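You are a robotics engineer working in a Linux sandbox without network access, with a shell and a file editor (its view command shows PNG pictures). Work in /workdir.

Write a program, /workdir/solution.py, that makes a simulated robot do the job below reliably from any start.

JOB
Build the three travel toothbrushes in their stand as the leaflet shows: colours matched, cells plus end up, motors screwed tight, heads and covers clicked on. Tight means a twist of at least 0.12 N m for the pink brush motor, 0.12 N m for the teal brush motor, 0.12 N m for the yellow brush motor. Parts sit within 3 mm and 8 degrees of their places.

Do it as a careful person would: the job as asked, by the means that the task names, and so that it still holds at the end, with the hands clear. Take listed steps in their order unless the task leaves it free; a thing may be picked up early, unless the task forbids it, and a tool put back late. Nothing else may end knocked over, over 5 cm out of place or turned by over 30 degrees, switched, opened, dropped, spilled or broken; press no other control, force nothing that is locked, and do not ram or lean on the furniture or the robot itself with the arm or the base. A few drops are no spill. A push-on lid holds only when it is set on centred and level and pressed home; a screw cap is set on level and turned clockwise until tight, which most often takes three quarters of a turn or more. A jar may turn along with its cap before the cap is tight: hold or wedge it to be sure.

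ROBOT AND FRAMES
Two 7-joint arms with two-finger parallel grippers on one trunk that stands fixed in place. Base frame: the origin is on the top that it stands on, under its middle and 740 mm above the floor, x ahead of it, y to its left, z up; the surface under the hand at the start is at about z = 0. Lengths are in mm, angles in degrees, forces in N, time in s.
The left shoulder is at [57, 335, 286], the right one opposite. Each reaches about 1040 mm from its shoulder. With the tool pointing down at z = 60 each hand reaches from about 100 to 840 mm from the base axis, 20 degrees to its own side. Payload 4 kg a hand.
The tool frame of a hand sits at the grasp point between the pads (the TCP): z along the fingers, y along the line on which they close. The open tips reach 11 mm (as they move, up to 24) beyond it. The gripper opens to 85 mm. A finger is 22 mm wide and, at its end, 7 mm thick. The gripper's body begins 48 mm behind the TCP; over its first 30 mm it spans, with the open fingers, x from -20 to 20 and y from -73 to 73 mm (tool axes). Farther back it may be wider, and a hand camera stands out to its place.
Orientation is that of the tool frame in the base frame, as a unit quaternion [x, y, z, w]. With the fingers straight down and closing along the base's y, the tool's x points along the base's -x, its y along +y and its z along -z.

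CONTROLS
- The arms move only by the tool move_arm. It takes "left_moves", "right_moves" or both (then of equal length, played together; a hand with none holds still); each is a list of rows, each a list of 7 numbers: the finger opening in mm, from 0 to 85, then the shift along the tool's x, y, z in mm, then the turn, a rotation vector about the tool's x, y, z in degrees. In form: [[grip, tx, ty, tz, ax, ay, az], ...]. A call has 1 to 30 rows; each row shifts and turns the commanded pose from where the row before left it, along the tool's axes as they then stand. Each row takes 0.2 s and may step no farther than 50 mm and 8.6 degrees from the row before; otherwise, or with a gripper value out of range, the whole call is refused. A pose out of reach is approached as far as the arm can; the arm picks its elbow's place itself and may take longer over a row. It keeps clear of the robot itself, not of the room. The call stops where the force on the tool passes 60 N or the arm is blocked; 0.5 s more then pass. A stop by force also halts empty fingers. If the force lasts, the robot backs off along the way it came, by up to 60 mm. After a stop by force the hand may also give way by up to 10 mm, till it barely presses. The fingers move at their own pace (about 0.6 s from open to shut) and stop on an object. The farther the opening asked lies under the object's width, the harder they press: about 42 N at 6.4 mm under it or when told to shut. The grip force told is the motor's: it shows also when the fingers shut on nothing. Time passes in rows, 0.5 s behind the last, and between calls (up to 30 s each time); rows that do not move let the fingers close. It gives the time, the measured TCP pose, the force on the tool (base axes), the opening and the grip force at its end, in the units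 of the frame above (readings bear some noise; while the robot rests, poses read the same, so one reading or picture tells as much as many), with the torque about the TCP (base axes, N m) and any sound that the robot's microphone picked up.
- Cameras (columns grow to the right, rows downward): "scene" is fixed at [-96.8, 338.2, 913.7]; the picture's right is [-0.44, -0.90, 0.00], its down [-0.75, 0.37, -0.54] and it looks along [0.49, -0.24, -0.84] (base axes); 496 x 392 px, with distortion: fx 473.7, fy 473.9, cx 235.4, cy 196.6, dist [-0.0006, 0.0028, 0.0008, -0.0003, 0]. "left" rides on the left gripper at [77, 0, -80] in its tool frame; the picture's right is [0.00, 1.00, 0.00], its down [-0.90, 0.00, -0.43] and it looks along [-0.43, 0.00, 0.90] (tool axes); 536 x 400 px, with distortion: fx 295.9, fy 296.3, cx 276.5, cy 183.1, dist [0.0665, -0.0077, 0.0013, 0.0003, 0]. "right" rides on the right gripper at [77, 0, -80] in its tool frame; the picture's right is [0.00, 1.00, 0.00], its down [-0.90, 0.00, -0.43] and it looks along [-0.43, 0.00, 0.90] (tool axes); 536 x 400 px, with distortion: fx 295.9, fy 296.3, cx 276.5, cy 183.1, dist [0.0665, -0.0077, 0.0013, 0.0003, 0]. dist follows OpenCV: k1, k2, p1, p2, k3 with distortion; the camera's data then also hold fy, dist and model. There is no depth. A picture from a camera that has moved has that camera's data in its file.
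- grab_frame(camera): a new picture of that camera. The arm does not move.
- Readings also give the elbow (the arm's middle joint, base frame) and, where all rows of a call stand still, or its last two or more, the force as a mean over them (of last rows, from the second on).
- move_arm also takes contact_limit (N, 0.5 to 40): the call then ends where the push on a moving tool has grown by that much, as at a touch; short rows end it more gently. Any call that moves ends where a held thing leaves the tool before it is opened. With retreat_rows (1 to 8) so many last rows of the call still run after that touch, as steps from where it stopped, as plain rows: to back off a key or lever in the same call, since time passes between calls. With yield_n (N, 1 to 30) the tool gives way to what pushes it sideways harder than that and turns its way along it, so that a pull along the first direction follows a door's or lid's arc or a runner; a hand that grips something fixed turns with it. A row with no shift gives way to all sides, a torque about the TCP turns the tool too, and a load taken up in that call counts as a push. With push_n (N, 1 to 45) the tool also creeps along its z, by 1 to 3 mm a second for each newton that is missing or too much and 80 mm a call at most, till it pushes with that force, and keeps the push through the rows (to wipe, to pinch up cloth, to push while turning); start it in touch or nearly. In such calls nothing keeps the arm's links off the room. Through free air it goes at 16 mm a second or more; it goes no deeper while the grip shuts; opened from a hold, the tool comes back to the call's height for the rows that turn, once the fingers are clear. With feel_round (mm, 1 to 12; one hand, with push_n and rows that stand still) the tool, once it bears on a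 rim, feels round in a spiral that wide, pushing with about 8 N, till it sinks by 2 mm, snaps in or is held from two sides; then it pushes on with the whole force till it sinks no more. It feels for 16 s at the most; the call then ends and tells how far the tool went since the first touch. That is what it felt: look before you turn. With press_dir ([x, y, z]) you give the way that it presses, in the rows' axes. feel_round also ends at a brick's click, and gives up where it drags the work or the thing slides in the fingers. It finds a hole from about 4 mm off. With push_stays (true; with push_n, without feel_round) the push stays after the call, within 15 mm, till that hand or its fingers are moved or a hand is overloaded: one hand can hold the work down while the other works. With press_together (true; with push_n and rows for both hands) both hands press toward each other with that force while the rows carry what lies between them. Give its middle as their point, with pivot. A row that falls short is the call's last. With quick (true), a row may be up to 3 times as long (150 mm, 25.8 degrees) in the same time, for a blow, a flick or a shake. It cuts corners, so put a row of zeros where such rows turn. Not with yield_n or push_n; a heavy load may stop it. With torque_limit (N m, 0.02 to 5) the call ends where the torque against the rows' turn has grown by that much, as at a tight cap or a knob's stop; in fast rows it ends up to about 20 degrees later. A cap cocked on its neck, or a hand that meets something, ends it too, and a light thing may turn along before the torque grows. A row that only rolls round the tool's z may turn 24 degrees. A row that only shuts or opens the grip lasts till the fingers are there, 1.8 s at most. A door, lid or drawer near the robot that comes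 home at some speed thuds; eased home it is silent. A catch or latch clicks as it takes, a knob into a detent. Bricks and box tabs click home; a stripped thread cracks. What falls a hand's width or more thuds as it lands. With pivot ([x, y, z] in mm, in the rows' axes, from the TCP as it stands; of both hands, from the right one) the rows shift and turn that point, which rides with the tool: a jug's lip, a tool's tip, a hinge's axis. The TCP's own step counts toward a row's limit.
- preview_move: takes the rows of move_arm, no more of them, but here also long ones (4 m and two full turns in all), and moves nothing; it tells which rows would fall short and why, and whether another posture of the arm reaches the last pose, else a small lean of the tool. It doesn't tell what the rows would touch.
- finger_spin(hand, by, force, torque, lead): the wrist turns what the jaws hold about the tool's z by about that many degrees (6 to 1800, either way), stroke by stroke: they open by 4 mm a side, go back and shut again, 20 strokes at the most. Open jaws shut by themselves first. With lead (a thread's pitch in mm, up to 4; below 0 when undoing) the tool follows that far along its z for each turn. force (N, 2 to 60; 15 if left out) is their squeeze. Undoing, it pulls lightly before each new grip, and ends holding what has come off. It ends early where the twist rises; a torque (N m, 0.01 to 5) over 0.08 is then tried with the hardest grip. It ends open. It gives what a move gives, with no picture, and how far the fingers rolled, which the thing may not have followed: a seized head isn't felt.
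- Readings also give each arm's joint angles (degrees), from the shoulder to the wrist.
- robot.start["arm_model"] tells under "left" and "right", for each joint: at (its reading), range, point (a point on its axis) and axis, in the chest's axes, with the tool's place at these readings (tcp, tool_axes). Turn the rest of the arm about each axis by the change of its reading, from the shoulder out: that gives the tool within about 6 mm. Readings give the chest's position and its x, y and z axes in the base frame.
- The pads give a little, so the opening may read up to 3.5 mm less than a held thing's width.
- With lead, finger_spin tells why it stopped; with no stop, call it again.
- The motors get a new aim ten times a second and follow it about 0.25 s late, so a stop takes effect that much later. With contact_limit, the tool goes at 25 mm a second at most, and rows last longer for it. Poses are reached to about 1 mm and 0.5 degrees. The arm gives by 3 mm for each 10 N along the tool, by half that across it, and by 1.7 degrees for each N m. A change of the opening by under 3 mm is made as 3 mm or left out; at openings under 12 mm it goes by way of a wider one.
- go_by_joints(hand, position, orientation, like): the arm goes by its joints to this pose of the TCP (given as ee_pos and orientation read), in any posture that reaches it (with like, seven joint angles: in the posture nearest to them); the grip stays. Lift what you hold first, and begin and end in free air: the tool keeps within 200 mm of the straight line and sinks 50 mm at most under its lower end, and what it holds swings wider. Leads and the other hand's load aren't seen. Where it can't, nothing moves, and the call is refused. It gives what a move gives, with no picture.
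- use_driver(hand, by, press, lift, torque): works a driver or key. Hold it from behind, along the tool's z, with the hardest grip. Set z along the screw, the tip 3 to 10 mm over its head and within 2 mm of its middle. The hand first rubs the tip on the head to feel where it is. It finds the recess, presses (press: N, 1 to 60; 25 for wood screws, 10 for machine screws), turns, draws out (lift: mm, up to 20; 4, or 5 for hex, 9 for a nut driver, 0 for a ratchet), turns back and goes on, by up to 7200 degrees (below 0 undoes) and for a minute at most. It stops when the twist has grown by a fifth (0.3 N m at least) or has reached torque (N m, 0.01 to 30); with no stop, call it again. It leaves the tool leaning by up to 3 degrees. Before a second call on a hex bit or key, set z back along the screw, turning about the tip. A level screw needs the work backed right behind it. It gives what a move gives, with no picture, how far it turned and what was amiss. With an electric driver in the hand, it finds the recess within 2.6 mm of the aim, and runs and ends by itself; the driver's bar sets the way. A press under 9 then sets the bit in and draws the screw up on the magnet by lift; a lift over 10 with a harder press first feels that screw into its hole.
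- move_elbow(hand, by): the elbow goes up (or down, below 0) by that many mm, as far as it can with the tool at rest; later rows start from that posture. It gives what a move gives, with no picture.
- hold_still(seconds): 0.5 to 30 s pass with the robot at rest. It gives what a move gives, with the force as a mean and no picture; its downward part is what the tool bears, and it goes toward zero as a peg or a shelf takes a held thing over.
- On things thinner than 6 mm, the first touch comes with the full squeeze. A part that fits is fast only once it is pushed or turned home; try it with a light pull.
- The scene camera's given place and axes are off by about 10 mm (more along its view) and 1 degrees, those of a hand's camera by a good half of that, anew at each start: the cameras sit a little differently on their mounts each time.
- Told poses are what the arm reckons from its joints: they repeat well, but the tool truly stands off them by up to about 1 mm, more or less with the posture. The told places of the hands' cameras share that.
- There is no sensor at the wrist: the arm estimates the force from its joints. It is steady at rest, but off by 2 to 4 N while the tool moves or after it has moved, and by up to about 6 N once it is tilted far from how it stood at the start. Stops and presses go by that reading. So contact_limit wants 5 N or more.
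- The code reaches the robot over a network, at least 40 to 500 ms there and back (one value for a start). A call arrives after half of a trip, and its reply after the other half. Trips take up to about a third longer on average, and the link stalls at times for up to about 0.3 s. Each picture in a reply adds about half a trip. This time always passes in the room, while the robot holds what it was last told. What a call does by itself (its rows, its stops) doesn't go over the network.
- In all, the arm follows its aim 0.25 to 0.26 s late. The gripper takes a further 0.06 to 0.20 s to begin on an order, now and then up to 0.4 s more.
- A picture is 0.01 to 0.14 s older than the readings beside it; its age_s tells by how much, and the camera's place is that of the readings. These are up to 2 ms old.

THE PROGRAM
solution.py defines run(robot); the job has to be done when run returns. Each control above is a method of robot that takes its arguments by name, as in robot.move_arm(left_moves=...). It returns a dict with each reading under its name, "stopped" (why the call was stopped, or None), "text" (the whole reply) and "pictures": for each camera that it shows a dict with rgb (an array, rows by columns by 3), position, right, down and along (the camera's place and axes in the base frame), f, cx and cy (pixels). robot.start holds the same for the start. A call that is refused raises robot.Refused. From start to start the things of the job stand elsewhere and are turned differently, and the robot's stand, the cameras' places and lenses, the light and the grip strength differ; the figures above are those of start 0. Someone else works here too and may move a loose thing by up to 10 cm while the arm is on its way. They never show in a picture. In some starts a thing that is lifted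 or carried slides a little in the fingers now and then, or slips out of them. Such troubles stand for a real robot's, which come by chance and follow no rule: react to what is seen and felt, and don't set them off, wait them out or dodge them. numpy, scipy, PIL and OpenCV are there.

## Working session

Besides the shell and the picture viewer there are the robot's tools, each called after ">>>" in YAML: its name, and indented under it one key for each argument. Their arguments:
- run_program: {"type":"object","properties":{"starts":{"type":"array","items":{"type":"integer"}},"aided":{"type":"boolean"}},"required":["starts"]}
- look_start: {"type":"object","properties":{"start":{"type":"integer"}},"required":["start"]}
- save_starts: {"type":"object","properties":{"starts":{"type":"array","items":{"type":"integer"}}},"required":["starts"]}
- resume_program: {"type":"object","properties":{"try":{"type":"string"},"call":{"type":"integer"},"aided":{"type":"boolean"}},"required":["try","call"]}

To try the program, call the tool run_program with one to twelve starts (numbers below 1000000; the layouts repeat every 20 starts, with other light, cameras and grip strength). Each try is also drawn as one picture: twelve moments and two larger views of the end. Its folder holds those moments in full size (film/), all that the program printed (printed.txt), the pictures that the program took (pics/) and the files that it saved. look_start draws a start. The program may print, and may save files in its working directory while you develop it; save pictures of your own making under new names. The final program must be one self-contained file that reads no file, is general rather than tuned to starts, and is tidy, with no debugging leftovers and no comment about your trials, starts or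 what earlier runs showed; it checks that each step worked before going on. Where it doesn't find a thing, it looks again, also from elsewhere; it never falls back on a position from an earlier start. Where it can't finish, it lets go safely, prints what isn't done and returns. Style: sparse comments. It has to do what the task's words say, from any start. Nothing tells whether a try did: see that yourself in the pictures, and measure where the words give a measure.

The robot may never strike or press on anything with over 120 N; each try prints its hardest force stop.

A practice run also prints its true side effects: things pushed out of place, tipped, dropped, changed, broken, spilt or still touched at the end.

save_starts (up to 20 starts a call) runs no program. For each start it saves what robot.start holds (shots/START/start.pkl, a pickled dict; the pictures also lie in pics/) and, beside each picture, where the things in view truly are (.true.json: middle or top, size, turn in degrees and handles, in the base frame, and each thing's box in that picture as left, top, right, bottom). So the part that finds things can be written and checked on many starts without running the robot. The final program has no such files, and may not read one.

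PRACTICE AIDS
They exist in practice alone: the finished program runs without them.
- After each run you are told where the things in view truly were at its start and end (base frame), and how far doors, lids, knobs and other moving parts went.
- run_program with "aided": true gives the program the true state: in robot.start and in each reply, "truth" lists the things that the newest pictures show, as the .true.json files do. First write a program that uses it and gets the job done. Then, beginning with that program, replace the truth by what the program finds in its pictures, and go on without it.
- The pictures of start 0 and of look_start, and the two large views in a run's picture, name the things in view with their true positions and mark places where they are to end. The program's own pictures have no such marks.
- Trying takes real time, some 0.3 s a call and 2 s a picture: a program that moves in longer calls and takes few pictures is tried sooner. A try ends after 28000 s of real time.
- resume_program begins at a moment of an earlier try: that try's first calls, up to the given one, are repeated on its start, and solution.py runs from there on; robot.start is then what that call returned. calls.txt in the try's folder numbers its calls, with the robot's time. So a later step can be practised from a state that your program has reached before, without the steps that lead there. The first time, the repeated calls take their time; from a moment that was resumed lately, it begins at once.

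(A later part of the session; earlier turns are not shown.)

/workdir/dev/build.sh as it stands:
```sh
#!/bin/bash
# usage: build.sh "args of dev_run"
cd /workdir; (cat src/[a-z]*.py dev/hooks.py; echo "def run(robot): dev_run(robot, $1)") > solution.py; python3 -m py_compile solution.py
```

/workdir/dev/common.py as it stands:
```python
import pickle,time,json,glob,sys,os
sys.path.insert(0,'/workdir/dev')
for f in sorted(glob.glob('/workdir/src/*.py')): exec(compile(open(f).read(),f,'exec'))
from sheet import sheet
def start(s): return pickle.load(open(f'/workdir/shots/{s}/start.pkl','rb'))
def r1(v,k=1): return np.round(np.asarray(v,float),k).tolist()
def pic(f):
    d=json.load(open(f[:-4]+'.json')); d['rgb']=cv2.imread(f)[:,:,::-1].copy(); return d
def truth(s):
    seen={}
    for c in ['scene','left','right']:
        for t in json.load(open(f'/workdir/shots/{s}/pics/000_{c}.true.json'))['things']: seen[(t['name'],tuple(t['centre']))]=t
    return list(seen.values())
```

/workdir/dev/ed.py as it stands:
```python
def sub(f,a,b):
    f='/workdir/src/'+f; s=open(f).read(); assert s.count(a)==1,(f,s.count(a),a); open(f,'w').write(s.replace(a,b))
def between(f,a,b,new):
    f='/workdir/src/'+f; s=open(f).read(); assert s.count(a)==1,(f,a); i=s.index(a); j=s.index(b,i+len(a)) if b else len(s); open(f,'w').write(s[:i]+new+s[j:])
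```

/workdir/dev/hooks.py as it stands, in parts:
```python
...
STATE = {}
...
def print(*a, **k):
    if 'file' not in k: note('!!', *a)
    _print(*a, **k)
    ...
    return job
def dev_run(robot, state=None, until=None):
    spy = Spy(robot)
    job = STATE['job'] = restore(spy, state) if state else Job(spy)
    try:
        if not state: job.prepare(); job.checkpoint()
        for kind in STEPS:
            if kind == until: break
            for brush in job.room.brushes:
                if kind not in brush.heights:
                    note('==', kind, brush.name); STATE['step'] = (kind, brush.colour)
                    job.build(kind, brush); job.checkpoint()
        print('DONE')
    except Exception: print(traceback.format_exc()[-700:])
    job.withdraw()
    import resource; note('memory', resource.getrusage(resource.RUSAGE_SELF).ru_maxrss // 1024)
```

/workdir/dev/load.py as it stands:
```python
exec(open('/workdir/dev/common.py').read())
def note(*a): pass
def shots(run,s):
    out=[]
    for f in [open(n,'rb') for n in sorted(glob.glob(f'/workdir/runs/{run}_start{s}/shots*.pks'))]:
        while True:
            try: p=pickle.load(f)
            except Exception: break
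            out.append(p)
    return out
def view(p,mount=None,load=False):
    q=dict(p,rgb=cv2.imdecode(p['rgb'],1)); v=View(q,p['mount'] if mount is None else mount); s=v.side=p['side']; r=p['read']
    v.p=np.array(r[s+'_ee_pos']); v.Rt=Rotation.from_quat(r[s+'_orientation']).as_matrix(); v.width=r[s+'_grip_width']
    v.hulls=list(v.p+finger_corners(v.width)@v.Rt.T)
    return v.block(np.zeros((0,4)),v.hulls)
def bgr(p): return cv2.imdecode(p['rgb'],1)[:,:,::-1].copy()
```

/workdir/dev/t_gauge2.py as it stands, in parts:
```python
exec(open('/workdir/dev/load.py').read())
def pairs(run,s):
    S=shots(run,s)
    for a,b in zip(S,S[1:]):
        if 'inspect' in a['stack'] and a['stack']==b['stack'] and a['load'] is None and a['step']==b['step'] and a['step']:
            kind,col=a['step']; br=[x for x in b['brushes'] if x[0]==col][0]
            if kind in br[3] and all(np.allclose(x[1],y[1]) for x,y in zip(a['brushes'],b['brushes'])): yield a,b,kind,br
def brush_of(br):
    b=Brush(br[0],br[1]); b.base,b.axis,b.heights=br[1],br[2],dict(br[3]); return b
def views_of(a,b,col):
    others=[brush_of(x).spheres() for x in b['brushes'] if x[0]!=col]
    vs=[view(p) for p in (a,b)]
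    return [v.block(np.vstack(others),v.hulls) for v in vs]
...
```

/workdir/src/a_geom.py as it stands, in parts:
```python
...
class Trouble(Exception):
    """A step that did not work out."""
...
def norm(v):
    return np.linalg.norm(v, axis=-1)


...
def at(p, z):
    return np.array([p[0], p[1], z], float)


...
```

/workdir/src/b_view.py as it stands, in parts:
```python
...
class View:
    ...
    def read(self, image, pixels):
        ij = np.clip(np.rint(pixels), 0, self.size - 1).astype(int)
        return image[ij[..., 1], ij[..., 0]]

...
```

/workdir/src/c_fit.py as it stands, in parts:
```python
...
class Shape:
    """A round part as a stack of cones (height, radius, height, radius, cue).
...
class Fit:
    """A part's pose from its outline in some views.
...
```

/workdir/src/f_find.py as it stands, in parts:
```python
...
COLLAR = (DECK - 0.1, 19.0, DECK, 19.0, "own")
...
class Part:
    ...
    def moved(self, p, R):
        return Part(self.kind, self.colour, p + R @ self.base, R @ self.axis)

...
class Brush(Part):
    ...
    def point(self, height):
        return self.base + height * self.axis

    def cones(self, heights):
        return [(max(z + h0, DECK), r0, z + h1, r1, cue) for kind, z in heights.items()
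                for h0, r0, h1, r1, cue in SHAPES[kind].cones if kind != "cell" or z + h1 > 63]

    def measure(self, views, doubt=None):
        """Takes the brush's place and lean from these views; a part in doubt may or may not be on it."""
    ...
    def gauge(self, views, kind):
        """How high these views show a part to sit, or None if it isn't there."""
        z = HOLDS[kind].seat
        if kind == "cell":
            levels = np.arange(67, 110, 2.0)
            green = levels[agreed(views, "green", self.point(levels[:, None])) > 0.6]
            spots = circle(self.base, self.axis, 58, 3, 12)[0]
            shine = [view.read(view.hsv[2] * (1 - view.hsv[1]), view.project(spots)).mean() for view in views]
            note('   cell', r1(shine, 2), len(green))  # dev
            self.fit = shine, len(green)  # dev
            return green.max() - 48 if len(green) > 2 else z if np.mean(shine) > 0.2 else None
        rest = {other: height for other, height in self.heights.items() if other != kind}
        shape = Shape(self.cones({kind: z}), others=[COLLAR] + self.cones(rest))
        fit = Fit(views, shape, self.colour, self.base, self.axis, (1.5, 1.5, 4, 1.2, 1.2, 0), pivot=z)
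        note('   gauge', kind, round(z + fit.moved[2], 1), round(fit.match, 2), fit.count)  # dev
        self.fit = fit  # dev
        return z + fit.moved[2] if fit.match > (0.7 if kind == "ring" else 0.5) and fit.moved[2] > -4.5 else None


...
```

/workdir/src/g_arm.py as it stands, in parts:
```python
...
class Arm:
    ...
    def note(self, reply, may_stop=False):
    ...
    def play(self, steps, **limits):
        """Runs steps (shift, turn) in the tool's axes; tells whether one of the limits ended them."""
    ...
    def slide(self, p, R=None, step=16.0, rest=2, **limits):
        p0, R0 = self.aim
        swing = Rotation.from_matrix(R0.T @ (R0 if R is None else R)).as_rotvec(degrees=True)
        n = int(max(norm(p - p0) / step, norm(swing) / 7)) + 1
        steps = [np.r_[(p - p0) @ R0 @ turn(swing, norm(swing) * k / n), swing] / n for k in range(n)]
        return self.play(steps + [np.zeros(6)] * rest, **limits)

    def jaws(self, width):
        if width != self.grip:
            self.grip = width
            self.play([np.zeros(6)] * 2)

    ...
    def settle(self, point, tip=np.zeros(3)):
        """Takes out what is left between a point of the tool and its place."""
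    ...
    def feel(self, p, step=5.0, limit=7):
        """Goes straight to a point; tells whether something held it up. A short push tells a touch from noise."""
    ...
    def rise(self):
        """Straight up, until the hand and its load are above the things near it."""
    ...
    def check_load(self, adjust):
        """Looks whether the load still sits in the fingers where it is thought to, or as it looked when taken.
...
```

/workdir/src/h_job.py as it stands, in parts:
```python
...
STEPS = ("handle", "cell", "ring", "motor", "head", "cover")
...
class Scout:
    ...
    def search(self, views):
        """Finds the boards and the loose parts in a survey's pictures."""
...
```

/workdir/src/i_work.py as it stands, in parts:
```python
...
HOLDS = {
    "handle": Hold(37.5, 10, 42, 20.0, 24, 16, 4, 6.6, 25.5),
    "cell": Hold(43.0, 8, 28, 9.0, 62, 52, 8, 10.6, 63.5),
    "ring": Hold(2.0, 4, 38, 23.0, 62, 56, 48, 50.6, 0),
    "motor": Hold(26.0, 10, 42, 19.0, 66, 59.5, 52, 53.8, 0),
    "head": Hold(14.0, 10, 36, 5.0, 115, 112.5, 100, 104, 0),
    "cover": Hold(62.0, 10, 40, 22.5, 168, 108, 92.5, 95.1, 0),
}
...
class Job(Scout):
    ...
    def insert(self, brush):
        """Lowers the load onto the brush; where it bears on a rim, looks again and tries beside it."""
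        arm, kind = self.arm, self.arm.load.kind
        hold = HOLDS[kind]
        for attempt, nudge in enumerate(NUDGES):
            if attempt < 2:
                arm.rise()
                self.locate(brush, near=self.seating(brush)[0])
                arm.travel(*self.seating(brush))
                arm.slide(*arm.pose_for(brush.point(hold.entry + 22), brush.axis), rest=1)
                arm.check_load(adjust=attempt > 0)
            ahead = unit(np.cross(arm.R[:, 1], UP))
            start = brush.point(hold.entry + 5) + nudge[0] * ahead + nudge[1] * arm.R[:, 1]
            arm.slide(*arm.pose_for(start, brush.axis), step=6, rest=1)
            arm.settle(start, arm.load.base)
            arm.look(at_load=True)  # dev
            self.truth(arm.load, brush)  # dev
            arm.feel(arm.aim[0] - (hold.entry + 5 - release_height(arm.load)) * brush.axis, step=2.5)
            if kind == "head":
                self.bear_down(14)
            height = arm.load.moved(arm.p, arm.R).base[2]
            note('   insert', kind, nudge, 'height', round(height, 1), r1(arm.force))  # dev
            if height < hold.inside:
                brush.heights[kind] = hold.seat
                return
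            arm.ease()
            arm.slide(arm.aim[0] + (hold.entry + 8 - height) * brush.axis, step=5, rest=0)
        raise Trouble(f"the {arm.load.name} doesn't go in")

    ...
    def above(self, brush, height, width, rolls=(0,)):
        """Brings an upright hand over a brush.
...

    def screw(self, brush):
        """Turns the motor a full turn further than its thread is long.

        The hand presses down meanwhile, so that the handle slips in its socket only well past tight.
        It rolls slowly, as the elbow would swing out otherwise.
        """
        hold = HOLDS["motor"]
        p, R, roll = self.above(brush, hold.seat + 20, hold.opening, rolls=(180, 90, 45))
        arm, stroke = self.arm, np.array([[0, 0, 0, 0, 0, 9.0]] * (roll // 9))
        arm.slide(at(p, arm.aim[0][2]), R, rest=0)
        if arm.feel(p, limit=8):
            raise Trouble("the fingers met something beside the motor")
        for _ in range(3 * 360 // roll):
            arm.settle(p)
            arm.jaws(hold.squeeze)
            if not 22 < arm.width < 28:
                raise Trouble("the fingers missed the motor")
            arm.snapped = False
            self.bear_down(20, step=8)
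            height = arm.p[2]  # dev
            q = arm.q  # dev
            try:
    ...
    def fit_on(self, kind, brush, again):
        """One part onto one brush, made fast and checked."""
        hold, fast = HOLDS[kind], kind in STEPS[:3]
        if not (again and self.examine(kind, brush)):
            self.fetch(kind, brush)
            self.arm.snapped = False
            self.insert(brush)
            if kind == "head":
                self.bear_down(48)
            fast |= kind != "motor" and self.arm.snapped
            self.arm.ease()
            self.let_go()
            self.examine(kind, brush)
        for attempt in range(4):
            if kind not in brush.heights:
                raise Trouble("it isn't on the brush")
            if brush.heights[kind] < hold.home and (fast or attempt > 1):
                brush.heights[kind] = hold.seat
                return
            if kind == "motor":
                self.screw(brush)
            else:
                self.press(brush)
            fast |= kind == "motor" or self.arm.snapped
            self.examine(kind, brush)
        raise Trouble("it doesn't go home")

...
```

View /tmp/a.png

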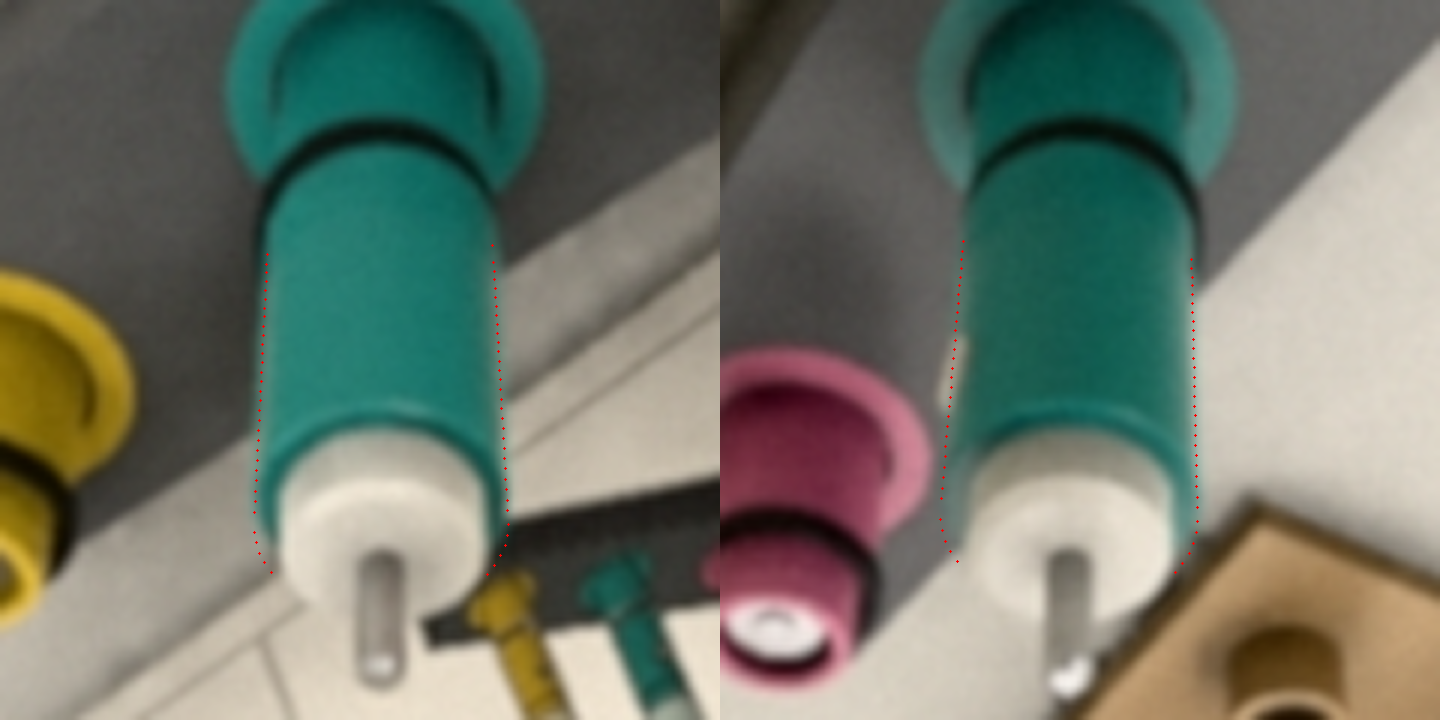

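```bash
cd /workdir && cp -r src bak/src_034 && cat > dev/t_gauge3.py <<'EOF'
__name__='x'
exec(open('/workdir/dev/t_gauge2.py').read())
kinds=sys.argv[2].split(',')
for d in sorted(glob.glob(f'/workdir/runs/{sys.argv[1]}_start*')):
    s=d.split('start')[-1]; row=[]
    for a,b,kind,br in pairs(sys.argv[1],s):
        if kind not in kinds or 'examine' not in b['stack']: continue
        B=brush_of(br); vs=views_of(a,b,br[0])
        if not B.measure(vs,kind): continue
        g=B.gauge(vs,kind)
        ts=[t['foot_top_z'][0] for p in (a,b) for t in p['truth'] if t['name'].endswith(kind) and norm((t['centre']-B.base)[:2])<15]
        row.append(f"{ts[0] if ts else '-'}:{g and round(g,1)}({B.fit.match:.2f})")
    print(s,' '.join(row))
EOF
python3 dev/t_gauge3.py 034 motor; python3 - <<'EOF'
import sys; sys.path.insert(0,'/workdir/dev')
from ed import *
sub('/workdir/src/f_find.py','''        shape = Shape(self.cones({kind: z}), others=[COLLAR] + self.cones(rest))
        fit = Fit(views, shape, self.colour, self.base, self.axis, (1.5, 1.5, 4, 1.2, 1.2, 0), pivot=z)
        note('   gauge', kind, round(z + fit.moved[2], 1), round(fit.match, 2), fit.count)  # dev
        self.fit = fit  # dev
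        return z + fit.moved[2] if fit.match > (0.7 if kind == "ring" else 0.5) and fit.moved[2] > -4.5 else None
''','''        cap = [(z + 41, 10.45, "own", -1)] if kind == "motor" else []
        shape = Shape(self.cones({kind: z}), cap, [COLLAR] + self.cones(rest))
        fit = max((Fit(views, shape, self.colour, self.point(up), self.axis, (1.5, 1.5, 4, 1.2, 1.2, 0), pivot=z)
                   for up in ((0, 7) if kind == "cover" else (0,))), key=lambda fit: fit.match)
        note('   gauge', kind, round(z + fit.base[2], 1), round(fit.match, 2), fit.count)  # dev
        self.fit = fit  # dev
        return z + fit.base[2] if fit.match > (0.7 if kind == "ring" else 0.5) and fit.base[2] > -4.5 else None
''')
EOF
echo; python3 dev/t_gauge3.py 034 motor; echo; python3 dev/t_gauge3.py 034 cover; echo; python3 dev/t_gauge3.py 034 head
```

```text
105 56.0:56.3(0.97) 52.0:53.1(0.80) -:None(0.10) -:None(0.08) -:55.3(0.98) -:51.4(1.00) 56.0:56.2(0.98) 52.0:51.9(0.98)
125 56.0:55.9(0.95) 52.0:53.0(0.98) -:55.8(1.00) -:51.7(1.00) 56.0:55.2(1.00) 52.0:51.7(0.98)
16 -:None(0.14) 56.0:55.7(0.92) 52.0:52.6(0.86) -:55.5(0.92) -:52.5(0.95) -:None(0.11) 56.0:56.1(0.91) 52.0:52.4(0.92)
18 56.0:55.6(0.97) 52.0:52.1(0.95) -:55.4(1.00) -:51.8(1.00) -:None(0.14) 56.0:55.0(1.00) 52.0:51.2(1.00)
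201 56.0:55.7(0.84) 52.0:52.3(0.93) -:55.1(0.96) -:51.5(1.00) 56.0:56.5(1.00) 52.0:52.8(0.95)
202 -:None(0.08) 56.0:56.5(0.92) 52.0:54.1(0.82) 52.0:54.4(0.81) 52.0:54.6(0.80) 52.0:54.0(0.84) 52.0:52.9(0.83) 52.0:53.1(0.87) 56.0:55.7(1.00) 52.0:52.2(0.93) -:None(0.09) -:55.4(0.99) -:51.7(1.00)
203 56.0:55.8(0.94) 52.0:51.9(0.99) 56.0:55.0(0.92) 52.0:51.7(0.95) -:55.0(1.00) -:51.3(1.00)
204 -:None(0.19) 56.0:56.3(0.98) 52.0:52.4(0.95) -:55.4(0.98) -:51.9(0.97) 56.0:55.8(0.98) 52.0:51.8(0.99)
205 -:None(0.11) 56.0:56.0(0.96) 52.0:52.2(0.89) -:55.6(1.00) -:51.8(1.00) 56.0:55.3(1.00) 52.0:50.9(1.00)

105 56.0:56.3(0.97) 52.0:53.1(0.80) -:None(0.10) -:None(0.08) -:55.3(0.98) -:51.4(1.00) 56.0:56.2(0.98) 52.0:51.9(0.98)
125 56.0:55.9(0.95) 52.0:53.0(0.98) -:55.8(1.00) -:51.7(1.00) 56.0:55.2(1.00) 52.0:51.7(0.98)
16 -:None(0.14) 56.0:55.7(0.92) 52.0:52.6(0.86) -:55.5(0.92) -:52.5(0.95) -:None(0.11) 56.0:56.1(0.91) 52.0:52.4(0.92)
18 56.0:55.6(0.97) 52.0:52.1(0.95) -:55.4(1.00) -:51.8(1.00) -:None(0.14) 56.0:55.0(1.00) 52.0:51.2(1.00)
201 56.0:55.7(0.84) 52.0:52.3(0.93) -:55.1(0.96) -:51.5(1.00) 56.0:56.5(1.00) 52.0:52.8(0.95)
202 -:None(0.08) 56.0:56.5(0.92) 52.0:54.1(0.82) 52.0:54.4(0.81) 52.0:54.6(0.80) 52.0:54.0(0.84) 52.0:52.9(0.83) 52.0:53.1(0.87) 56.0:55.7(1.00) 52.0:52.2(0.93) -:None(0.09) -:55.4(0.99) -:51.7(1.00)
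203 56.0:55.8(0.94) 52.0:51.9(0.99) 56.0:55.0(0.92) 52.0:51.7(0.95) -:55.0(1.00) -:51.3(1.00)
204 -:None(0.19) 56.0:56.3(0.98) 52.0:52.4(0.95) -:55.4(0.98) -:51.9(0.97) 56.0:55.8(0.98) 52.0:51.8(0.99)
205 -:None(0.11) 56.0:56.0(0.96) 52.0:52.2(0.89) -:55.6(1.00) -:51.8(1.00) 56.0:55.3(1.00) 52.0:50.9(1.00)

105 93.0:92.3(0.74) 92.0:90.6(0.70) -:92.6(0.71) -:90.6(0.83) 93.0:92.5(0.87) 92.0:91.2(0.85)
125 93.0:92.4(0.81) 92.0:90.9(0.83) -:92.5(0.85) -:91.0(0.85) 93.0:92.2(0.86) 92.0:90.9(0.84)
16 93.0:92.0(0.74) 92.0:90.9(0.74) -:92.1(0.86) -:90.7(0.84) 93.0:92.0(0.79) 92.0:90.8(0.81)
18 93.0:92.5(0.85) 92.0:91.5(0.77) -:92.6(0.88) -:91.4(0.85) 100.0:99.4(0.90) 92.0:90.8(0.86) 92.0:91.1(0.85) 92.0:91.1(0.89)
201 93.0:91.9(0.75) 92.0:90.9(0.79) -:None(0.37) -:92.5(0.82) -:91.3(0.86) 93.0:91.9(0.87) 92.0:90.9(0.86)
202 -:None(0.14) 100.0:None(0.20) 100.0:99.1(0.67) 100.0:None(0.27) 100.0:None(0.25) 100.0:99.0(0.81) 100.0:98.4(0.83) 100.0:98.5(0.82) 100.0:98.6(0.83) 99.0:98.5(0.86) 99.0:98.4(0.86) 99.0:None(0.18) 99.0:None(0.23)
203 -:None(0.14) 93.0:91.6(0.81) 92.0:90.3(0.74) 93.0:91.8(0.84) 92.0:90.7(0.79) -:91.7(0.83) -:90.6(0.83)
204 93.0:92.7(0.75) 92.0:91.4(0.73) -:99.5(0.85) -:91.1(0.86) 93.0:92.5(0.85) 92.0:91.3(0.85)
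205 93.0:92.5(0.76) 92.0:91.1(0.76) -:92.5(0.83) -:91.2(0.79) 93.0:92.3(0.85) 92.0:91.2(0.84)

105 100.0:100.7(1.00) -:100.7(1.00) 100.0:101.0(1.00)
125 100.0:101.2(1.00) -:None(0.03) -:106.1(1.00) -:100.7(1.00) 100.0:102.2(1.00)
16 103.0:102.4(0.97) 100.0:98.9(1.00) -:100.3(1.00) 100.0:101.3(1.00)
18 104.0:105.6(1.00) 100.0:101.1(1.00) -:101.9(1.00) 100.0:102.8(1.00)
201 100.0:101.3(1.00) -:101.4(1.00) -:None(0.00) 100.0:102.5(1.00)
202 100.0:101.0(1.00) 100.0:101.1(1.00) -:102.5(1.00)
203 100.0:100.3(1.00) 100.0:101.1(1.00) -:104.7(1.00) -:101.0(1.00)
204 100.0:101.4(1.00) -:102.9(1.00) 101.0:103.0(1.00)
205 100.0:101.2(1.00) -:None(0.07) -:None(0.08) -:106.0(1.00) -:101.6(1.00) 104.0:106.5(1.00) 100.0:102.1(0.97)Traceback (most recent call last):
  File "<stdin>", line 3, in <module>
  File "/workdir/dev/ed.py", line 2, in sub
    f='/workdir/src/'+f; s=open(f).read(); assert s.count(a)==1,(f,s.count(a),a); open(f,'w').write(s.replace(a,b))
                           ~~~~^^^
FileNotFoundError: [Errno 2] No such file or directory: '/workdir/src//workdir/src/f_find.py'
```

```bash
cd /workdir && python3 - <<'EOF'
import sys; sys.path.insert(0,'/workdir/dev')
from ed import *
sub('f_find.py','''        shape = Shape(self.cones({kind: z}), others=[COLLAR] + self.cones(rest))
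        fit = Fit(views, shape, self.colour, self.base, self.axis, (1.5, 1.5, 4, 1.2, 1.2, 0), pivot=z)
        note('   gauge', kind, round(z + fit.moved[2], 1), round(fit.match, 2), fit.count)  # dev
        self.fit = fit  # dev
        return z + fit.moved[2] if fit.match > (0.7 if kind == "ring" else 0.5) and fit.moved[2] > -4.5 else None
''','''        cap = [(z + 41, 10.45, "own", -1)] if kind == "motor" else []
        shape = Shape(self.cones({kind: z}), cap, [COLLAR] + self.cones(rest))
        fit = max((Fit(views, shape, self.colour, self.point(up), self.axis, (1.5, 1.5, 4, 1.2, 1.2, 0), pivot=z)
                   for up in ((0, 7) if kind == "cover" else (0,))), key=lambda fit: fit.match)
        note('   gauge', kind, round(z + fit.base[2], 1), round(fit.match, 2), fit.count)  # dev
        self.fit = fit  # dev
        return z + fit.base[2] if fit.match > (0.7 if kind == "ring" else 0.5) and fit.base[2] > -4.5 else None
''')
EOF
python3 dev/t_gauge3.py 034 motor; echo; python3 dev/t_gauge3.py 034 cover | grep -E "^(18|201|202|203)"
```

```text
105 56.0:56.0(0.96) 52.0:51.8(0.84) -:None(0.18) -:None(0.19) -:55.0(0.97) -:51.0(0.97) 56.0:55.7(0.99) 52.0:51.6(0.98)
125 56.0:55.7(0.95) 52.0:51.8(0.97) -:55.7(1.00) -:51.4(1.00) 56.0:55.4(0.99) 52.0:51.4(0.99)
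16 -:None(0.19) 56.0:55.3(0.92) 52.0:51.5(0.88) -:55.4(0.95) -:51.6(0.97) -:None(0.21) 56.0:55.7(0.94) 52.0:51.5(0.94)
18 56.0:55.5(0.97) 52.0:52.0(0.97) -:55.6(1.00) -:51.7(1.00) -:None(0.18) 56.0:55.2(1.00) 52.0:51.3(0.99)
201 56.0:55.7(0.89) 52.0:51.8(0.95) -:55.4(0.98) -:51.5(0.99) 56.0:56.1(0.99) 52.0:52.4(0.96)
202 -:None(0.16) 56.0:55.7(0.94) 52.0:51.8(0.87) 52.0:51.8(0.86) 52.0:51.9(0.87) 52.0:51.8(0.85) 52.0:51.5(0.89) 52.0:51.9(0.90) 56.0:55.6(1.00) 52.0:51.9(0.94) -:None(0.20) -:55.3(1.00) -:51.5(0.98)
203 56.0:55.6(0.94) 52.0:51.9(0.97) 56.0:54.9(0.95) 52.0:51.5(0.97) -:54.8(1.00) -:51.0(1.00)
204 -:None(0.20) 56.0:56.1(0.97) 52.0:51.8(0.97) -:55.3(0.98) -:51.4(0.97) 56.0:55.9(0.97) 52.0:51.8(0.99)
205 -:None(0.20) 56.0:55.5(0.97) 52.0:51.6(0.92) -:55.4(1.00) -:51.3(1.00) 56.0:55.4(0.99) 52.0:51.0(0.99)

18 93.0:92.5(0.85) 92.0:91.5(0.77) -:92.6(0.88) -:91.4(0.85) 100.0:99.4(0.90) 92.0:90.8(0.86) 92.0:91.1(0.85) 92.0:91.1(0.89)
201 93.0:92.0(0.76) 92.0:90.9(0.79) -:None(0.37) -:92.5(0.82) -:91.3(0.86) 93.0:91.9(0.87) 92.0:90.9(0.86)
202 -:None(0.17) 100.0:100.1(0.73) 100.0:99.7(0.72) 100.0:99.3(0.72) 100.0:99.4(0.69) 100.0:99.0(0.81) 100.0:98.4(0.83) 100.0:98.5(0.82) 100.0:98.6(0.83) 99.0:98.5(0.86) 99.0:98.4(0.86) 99.0:99.1(0.71) 99.0:99.2(0.73)
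203 -:None(0.14) 93.0:91.6(0.81) 92.0:90.3(0.76) 93.0:91.8(0.85) 92.0:90.7(0.79) -:91.7(0.83) -:90.6(0.83)
```

```bash
cd /workdir && grep -E -B12 -A3 "gauge cover .* 0.3[0-9] " runs/034_start201/log.txt | grep -v TRUE | cut -c1-170; python3 dev/t_gauge2.py 034 202 1621; python3 - <<'EOF'
exec(open('/workdir/dev/load.py').read())
for s,n in ((202,1621),(18,1193)):
  for p in shots('034',s):
    if p['n']==n: print([(t['name'],t['centre'],t['tilt']) for t in p['truth'] if t['centre'][2]>70 and p['step'][1] in t['name']])
EOF
```

```text
[2097|158|1220] checkpoint 1220
[2097|158|1220] == cover yellow brush
[2097|159|1220]   plan yellow cover right 23.5 False
[2108|159|1226]    refind yellow cover [350.7, -12.1, 14.0] [0.95, -0.3, 0.02] 0.81 0.77
[2114|159|1230]    at grasp [0.5, 0.1, -0.2] 0.62 0.76 lean -88.7
[2115|159|1231]    width 25.3 16.9
[2118|163|1234]    set down 3.7 [360.0, -159.4, 26.8]
[2133|163|1239] call move_arm ['stopped in row 14 (right hand): the held thing left the tool; the commanded pose is now the measured one']
[2133|163|1239] !! yellow brush, cover: the part slipped out of the fingers
[2133|163|1239] 
[2151|164|1249]    measure yellow brush [472.4, -4.9, 176.4] [0.3, -0.2] 0.92 305
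[2151|164|1249]    gauge cover 83.9 0.37 166
[2243|169|1294] search: boards 2 missing [] weak []
[2243|170|1294]   plan yellow cover left 3.5 True
True 99.66146496652837 [1.3, -4.8, 0.1, -1.3, 0.8, -0.0, -0.4] 0.7176470588235294
[('teal brush motor', [464.0, -144.0, 83.0], 0), ('teal brush head', [464.0, -144.0, 134.0], 0), ('teal brush cover', [465.0, -147.0, 142.0], 2)]
[('pink brush motor', [305.0, 132.0, 83.0], 0), ('pink brush head', [305.0, 132.0, 134.0], 1), ('pink brush cover', [307.0, 134.0, 142.0], 1)]
```

View /tmp/a.png

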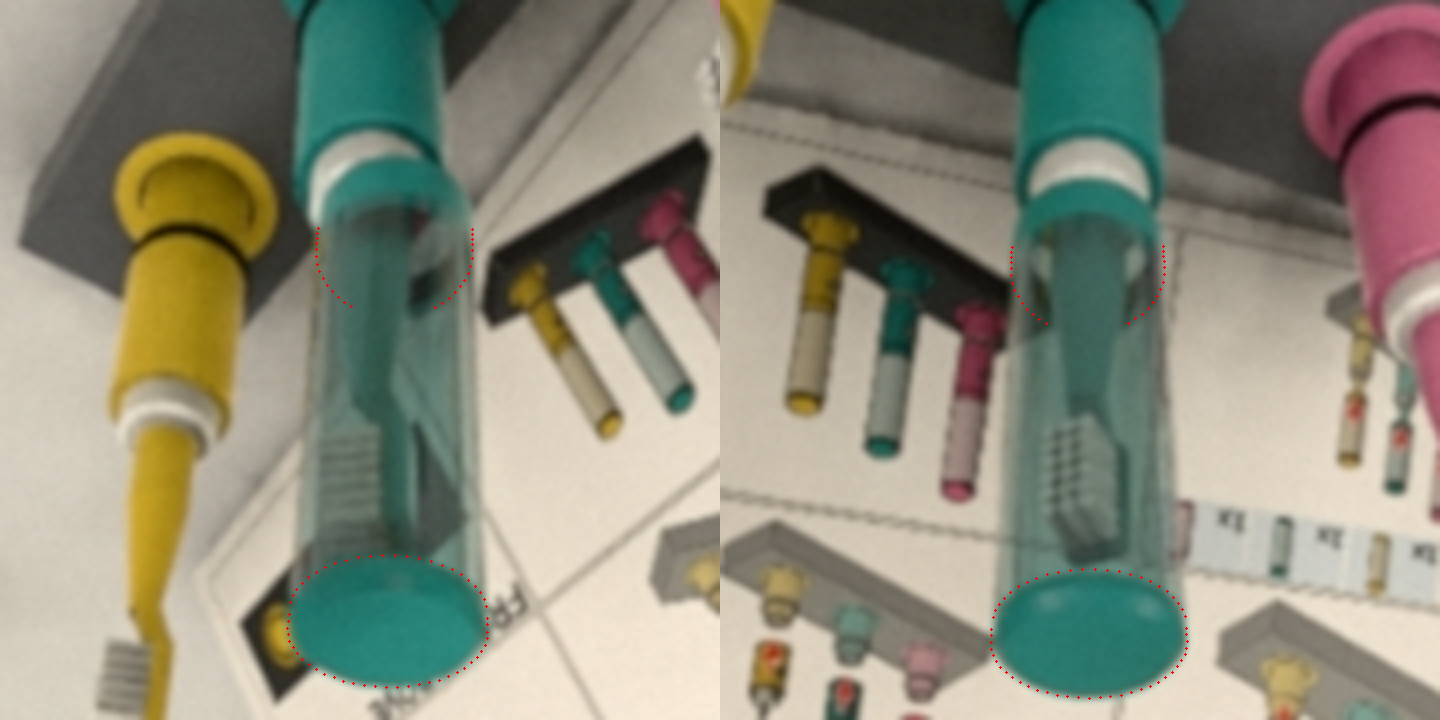

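```bash
cd /workdir && python3 - <<'EOF'
import re,glob,numpy as np,collections
rows=[]
for f in glob.glob('runs/0[23]*_start*/log.txt'):
    if f<'runs/026': continue
    lean=sw=off=None; kind=None
    for l in open(f):
        if '==' in l: kind=l.split()[2]
        if kind!='cover': continue
        if 'at grasp' in l: lean=float(l.split()[-1])
        m=re.search(r' load (\[.*?\])',l)
        if m: sw=eval(m.group(1))
        m=re.search(r'TRUE load off \(tool\) (\[.*?\]) tilt (\d+)',l)
        if m: off=eval(m.group(1))+[int(m.group(2))]
        m=re.search(r'insert cover (\(.*\)) height (\S+)',l)
        if m and sw and off and lean is not None: rows.append((round(lean/15)*15,sw[4],sw[0],sw[2],*off,float(m.group(2))))
rows=np.array(rows)
for L in sorted(set(rows[:,0])):
    r=rows[rows[:,0]==L]; ok=abs(r[:,4:7]).max(1)<8; a=np.radians(L)
    lat=r[ok,4]*np.cos(a)-r[ok,6]*np.sin(a)
    st=(r[:,-1]>97)&(r[:,-1]<110)
    print(L,len(r),'swing %.1f+-%.1f'%(r[:,1].mean(),r[:,1].std()),'true lat %.2f+-%.2f'%(lat.mean(),lat.std()),'tilt %.2f'%r[ok,7].mean(),'stalls',r[st,1],'head',r[r[:,-1]>150,1])
EOF
```

```text
-60.0 4 swing -0.8+-0.5 true lat 0.22+-0.78 tilt 1.00 stalls [ 0. -1.] head []
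0.0 4 swing -0.2+-0.7 true lat 0.40+-0.31 tilt 1.00 stalls [] head []
30.0 1 swing -0.8+-0.0 true lat 1.05+-0.00 tilt 0.00 stalls [] head []
45.0 56 swing -1.2+-1.1 true lat -0.04+-0.54 tilt 1.12 stalls [] head [-2.6]
60.0 60 swing -2.4+-1.7 true lat 0.13+-0.64 tilt 1.93 stalls [-3.6 -1.1 -2.5 -2.1] head [-6.1 -6.3 -6.3 -6.3 -6.3 -6.3 -6.3]
```

```bash
cd /workdir && python3 - <<'EOF'
import re,glob,numpy as np,collections
rows=collections.defaultdict(list)
for f in glob.glob('runs/0[23]*_start*/log.txt'):
    if f<'runs/026': continue
    lean=sw=off=None; kind=None
    for l in open(f):
        if '==' in l: kind=l.split()[2]
        m=re.search(r' load (\[.*?\])',l)
        if m: sw=eval(m.group(1))
        m=re.search(r'TRUE load off \(tool\) (\[.*?\]) tilt (\d+) vs (\S+)',l)
        if m: off=eval(m.group(1))+[int(m.group(2)),float(m.group(3))]
        m=re.search(r'insert \w+ (\(.*\)) height (\S+)',l)
        if m and sw and off and max(map(abs,off[:3]))<8 and off[4]<0.7: rows[kind].append((abs(sw[4]),off[3])); sw=None
for k,r in rows.items():
    r=np.array(r); print(k,len(r),'corr %.2f'%np.corrcoef(r.T)[0,1],[(int(t),int((r[:,1]==t).sum()),round(r[r[:,1]==t,0].mean(),1),round(r[r[:,1]==t,0].std(),1)) for t in sorted(set(r[:,1]))])
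EOF
```

```text
handle 134 corr 0.60 [(0, 121, np.float64(0.4), np.float64(0.4)), (1, 10, np.float64(1.2), np.float64(0.8)), (2, 1, np.float64(1.6), np.float64(0.0)), (3, 2, np.float64(2.4), np.float64(0.1))]
cell 52 corr 0.22 [(0, 7, np.float64(0.3), np.float64(0.3)), (1, 42, np.float64(0.4), np.float64(0.5)), (2, 3, np.float64(1.0), np.float64(0.6))]
ring 50 corr 0.25 [(0, 8, np.float64(0.2), np.float64(0.2)), (1, 31, np.float64(0.4), np.float64(0.5)), (2, 11, np.float64(0.7), np.float64(0.9))]
head 45 corr 0.20 [(0, 21, np.float64(1.0), np.float64(0.5)), (1, 23, np.float64(1.4), np.float64(1.1)), (2, 1, np.float64(0.8), np.float64(0.0))]
cover 75 corr 0.66 [(0, 6, np.float64(1.2), np.float64(0.5)), (1, 54, np.float64(1.3), np.float64(0.8)), (2, 11, np.float64(1.9), np.float64(0.8)), (3, 2, np.float64(3.0), np.float64(0.8)), (5, 2, np.float64(6.2), np.float64(0.1))]
motor 22 corr -0.16 [(0, 6, np.float64(2.3), np.float64(1.5)), (1, 10, np.float64(1.0), np.float64(0.9)), (2, 6, np.float64(1.8), np.float64(0.6))]
```

```bash
cd /workdir && python3 - <<'EOF'
import sys; sys.path.insert(0,'/workdir/dev')
from ed import *
f='i_work.py'
sub(f,'66, 59.5, 52, 53.8, 0)','66, 59.5, 52, 53.3, 0)')
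sub(f,'168, 108, 92.5, 95.1, 0)','168, 108, 92.5, 95.5, 0)')
sub(f,'arm.check_load(adjust=attempt > 0)','arm.check_load(adjust=attempt > 0 or kind == "cover")')
sub(f,'''    def screw(self, brush):''','''    def straddle(self, kind, brush, height, rolls):
        """Lowers the open fingers round the brush's top part; gives the hand's pose and the steps of a roll."""
        p, R, roll = self.above(brush, height, HOLDS[kind].opening, rolls)
        self.arm.slide(at(p, self.arm.aim[0][2]), R, rest=0)
        if self.arm.feel(p, limit=8):
            raise Trouble(f"the fingers met something beside the {kind}")
        return p, R, np.array([[0, 0, 0, 0, 0, 9.0]] * (roll // 9))

    def centre(self, brush):
        """Pinches a cover that stands on the motor's cap, from one side after another, so that it drops over it."""
        hold = HOLDS["cover"]
        p, _, stroke = self.straddle("cover", brush, brush.top[2] - 32, rolls=(90, 45))
        for steps in (stroke, -stroke, []):
            self.arm.settle(p)
            self.arm.jaws(hold.squeeze)
            self.arm.jaws(hold.opening)
            self.arm.play(steps)
        self.arm.rise()

    def screw(self, brush):''')
sub(f,'''        p, R, roll = self.above(brush, hold.seat + 20, hold.opening, rolls=(180, 90, 45))
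        arm, stroke = self.arm, np.array([[0, 0, 0, 0, 0, 9.0]] * (roll // 9))
        arm.slide(at(p, arm.aim[0][2]), R, rest=0)
        if arm.feel(p, limit=8):
            raise Trouble("the fingers met something beside the motor")
        for _ in range(3 * 360 // roll):
''','''        p, R, stroke = self.straddle("motor", brush, hold.seat + 20, rolls=(180, 90, 45))
        arm = self.arm
        for _ in range(round(3 * 360 / stroke.sum())):
''')
sub(f,'''                self.screw(brush)
            else:
''','''                self.screw(brush)
            elif kind == "cover" and brush.heights[kind] > hold.home:
                self.centre(brush)
            else:
''')
s=open('dev/hooks.py').read()
s=s.replace("def dev_run(robot, state=None, until=None):","def dev_run(robot, state=None, until=None, again=None):")
s=s.replace("        for kind in STEPS:\n            if kind == until","""        if again:
            b = [b for b in job.room.brushes if b.colour == again[1]][0]; STATE['step'] = again[:2]; job.room.busy = job.arms[again[2]]
            job.room.loose = [p for p in job.room.loose if (p.kind, p.colour) != again[:2]]
            job.fit_on(again[0], b, True)
        for kind in STEPS:
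            if kind == until""")
open('dev/hooks.py','w').write(s)
EOF
ls runs/034_start202/state* | sort -t_ -k3 -n | tail -2; grep -n "state" dev/*.sh | head -3; dev/build.sh "'/workdir/runs/034_start202/state_1473.pkl', again=('cover','teal',0)"; grep -E "plan teal cover" runs/034_start202/log.txt; sed -n 1613,1615p runs/034_start202/calls.txt | cut -c1-150
```

```text
runs/034_start202/state_1426.pkl
runs/034_start202/state_1473.pkl
[2600|132|1473]   plan teal cover right 23.3 False
[2652|137|1500]   plan teal cover right 3.3 True
[2778|148|1568]   plan teal cover left 3.2 True
1613 2866.6 s grab_frame
1614 2867.9 s move_arm
1615 2868.8 s move_arm
```

>>> resume_program:
  try: "034_start202"
  call: 1613
  aided: true

```text
start 202: the program ran to its end; ended at 3202 s after 198 calls; force stops 0; side effects: none; picture: runs/035_start202/film.png
truly, at the start (base frame, mm): stone toothbrush stand middle [465.0, -144.0, 12.0], turned 174.0 degrees; pink brush handle middle [687.0, 301.0, 29.0], turned 157.0 degrees; battery cell middle [785.0, -126.0, 25.0], turned 173.0 degrees; black seal ring middle [668.0, 4.0, 19.0], turned -180.0 degrees; teal brush handle middle [464.0, 93.0, 29.0], turned 6.0 degrees; battery cell middle [545.0, 143.0, 25.0], turned -129.0 degrees; black seal ring middle [610.0, 3.0, 19.0], turned -180.0 degrees; yellow brush handle middle [745.0, -10.0, 29.0], turned -177.0 degrees; battery cell middle [433.0, -71.0, 25.0], turned 85.0 degrees; black seal ring middle [552.0, 3.0, 19.0], turned -180.0 degrees; pink brush motor middle [325.0, 98.0, 13.0], turned -135.0 degrees; pink brush head middle [151.0, 12.0, 42.0], turned -172.0 degrees; pink brush cover middle [320.0, -20.0, 13.0], turned -17.0 degrees;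 teal brush motor middle [258.0, 310.0, 13.0], turned 74.0 degrees; teal brush head middle [94.0, 4.0, 42.0], turned -172.0 degrees; teal brush cover middle [215.0, 221.0, 13.0], turned 150.0 degrees
truly, at the end (base frame, mm): stone toothbrush stand middle [465.0, -144.0, 12.0], turned 174.0 degrees; pink brush handle middle [534.0, -151.0, 33.0], turned 120.0 degrees; black seal ring middle [396.0, -137.0, 50.0], turned 135.0 degrees; teal brush handle middle [465.0, -144.0, 33.0], turned 44.0 degrees; black seal ring middle [534.0, -150.0, 50.0], turned 165.0 degrees; yellow brush handle middle [396.0, -136.0, 33.0], turned 78.0 degrees; black seal ring middle [464.0, -144.0, 50.0], turned -152.0 degrees; pink brush motor middle [534.0, -151.0, 83.0], turned 72.0 degrees; pink brush head middle [534.0, -151.0, 134.0], turned -173.0 degrees; pink brush cover middle [534.0, -151.0, 134.0], turned 50.0 degrees; teal brush motor middle [465.0, -144.0, 83.0], turned 20.0 degrees; teal brush head middle [465.0, -144.0, 134.0], turned -140.0 degrees; teal brush cover middle [465.0, -144.0, 134.0], turned 131.0 degrees; yellow brush motor middle [396.0, -136.0, 83.0], turned -23.0 degrees; yellow brush head middle [396.0, -136.0, 135.0], turned -168.0 degrees; yellow brush cover middle [396.0, -136.0, 134.0], turned -180.0 degrees
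DONE
```

```bash
cd /workdir; grep -v -E "TRUE \[|push" runs/035_start202/log.txt | cut -c1-150
```

```text
[2874|3|6]    measure teal brush [462.8, -143.2, 176.5] [-0.5, 0.1] 0.74 320
[2874|3|6]    gauge cover 99.4 0.68 170
[2913|4|33]    measure teal brush [463.4, -142.9, 183.6] [-0.3, 0.2] 0.74 311
[2913|4|33]    gauge cover 92.4 0.62 168
[2929|5|42] call move_arm ['heard: snap']
[2942|5|52]    measure teal brush [464.4, -144.4, 176.3] [-0.0, -0.2] 0.76 327
[2942|5|52]    gauge cover 91.0 0.69 170
[2942|5|52] == cover pink brush
[2942|6|52]   plan pink cover left 4.7 True
[2959|6|59]    refind pink cover [319.5, -19.0, 13.9] [0.96, -0.29, 0.02] 0.75 0.78
[2964|6|63]    at grasp [-0.8, -0.1, 0.2] 0.45 0.74 lean -58.7
[2966|6|64]    width 25.6 19.2
[2981|7|74]    measure pink brush [532.6, -149.4, 168.6] [-0.6, 0.7] 0.76 260
[2986|7|78]    load [0.7, 0.2, -1.0, 0.0, -0.2, 0.0, 0.0] amount 0.14 match 0.53 0.69 109 width 25.6
[2991|7|83]    TRUE load off (tool) [0.1, -0.1, 1.7] tilt 1 vs 1.0
[2999|7|85]    insert cover (0, 0) height 94.4 [-2.1, 2.5, 6.4]
[3017|8|97]    measure pink brush [533.5, -150.0, 176.7] [-0.2, 0.4] 0.71 279
[3017|8|97]    gauge cover 92.6 0.75 169
[3037|9|110] call move_arm ['heard: snap']
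[3055|9|121]    measure pink brush [533.9, -150.4, 176.7] [0.2, 0.2] 0.76 276
[3055|10|121]    gauge cover 91.7 0.81 169
[3055|10|121] checkpoint 1594
[3055|10|121] == cover yellow brush
[3055|10|121]   plan yellow cover left 3.9 True
[3075|10|128]    refind yellow cover [136.1, -124.0, 13.7] [0.99, 0.1, 0.03] 0.72 0.8
[3075|11|128]   plan yellow cover left 3.5 True
[3094|11|134]    refind yellow cover [136.4, -124.1, 14.6] [0.99, 0.1, 0.03] 0.7 0.78
[3094|13|134]    found [136.2, -123.9, 13.6] [0.99, 0.11, -0.02] 0.79 0.78
[3113|13|142]    at grasp [0.1, 0.1, -0.8] 0.74 0.8 lean 61.3
[3115|13|143]    width 25.6 19.5
[3130|14|153]    measure yellow brush [395.4, -135.5, 169.0] [0.2, 0.1] 0.83 286
[3137|15|157]    load [-0.5, -0.2, 0.9, -0.1, -2.4, 0.2, 0.1] amount 0.3 match 0.79 0.85 93 width 25.6
[3141|15|161]    TRUE load off (tool) [33.3, -8.2, 101.2] tilt 0 vs 0.5
[3149|15|163]    insert cover (0, 0) height 93.3 [-0.2, -0.4, 3.0]
[3162|15|173]    measure yellow brush [396.4, -135.8, 177.0] [0.5, 0.0] 0.86 323
[3162|16|173]    gauge cover 92.6 0.82 168
[3179|16|183] call move_arm ['heard: snap']
[3195|17|194]    measure yellow brush [396.6, -136.6, 177.3] [0.6, -0.2] 0.82 321
[3195|17|194]    gauge cover 91.5 0.8 169
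[3195|17|194] checkpoint 1667
[3195|17|194] !! DONE
[3202|17|198] memory 156
```

```bash
cd /workdir && dev/final.sh && cp -r src bak/src_036 && df -h /workdir | tail -1
```

```text
2008 lines; long: []
unused: []
/dev/vda        252G  3.4G   78G   5% /
```

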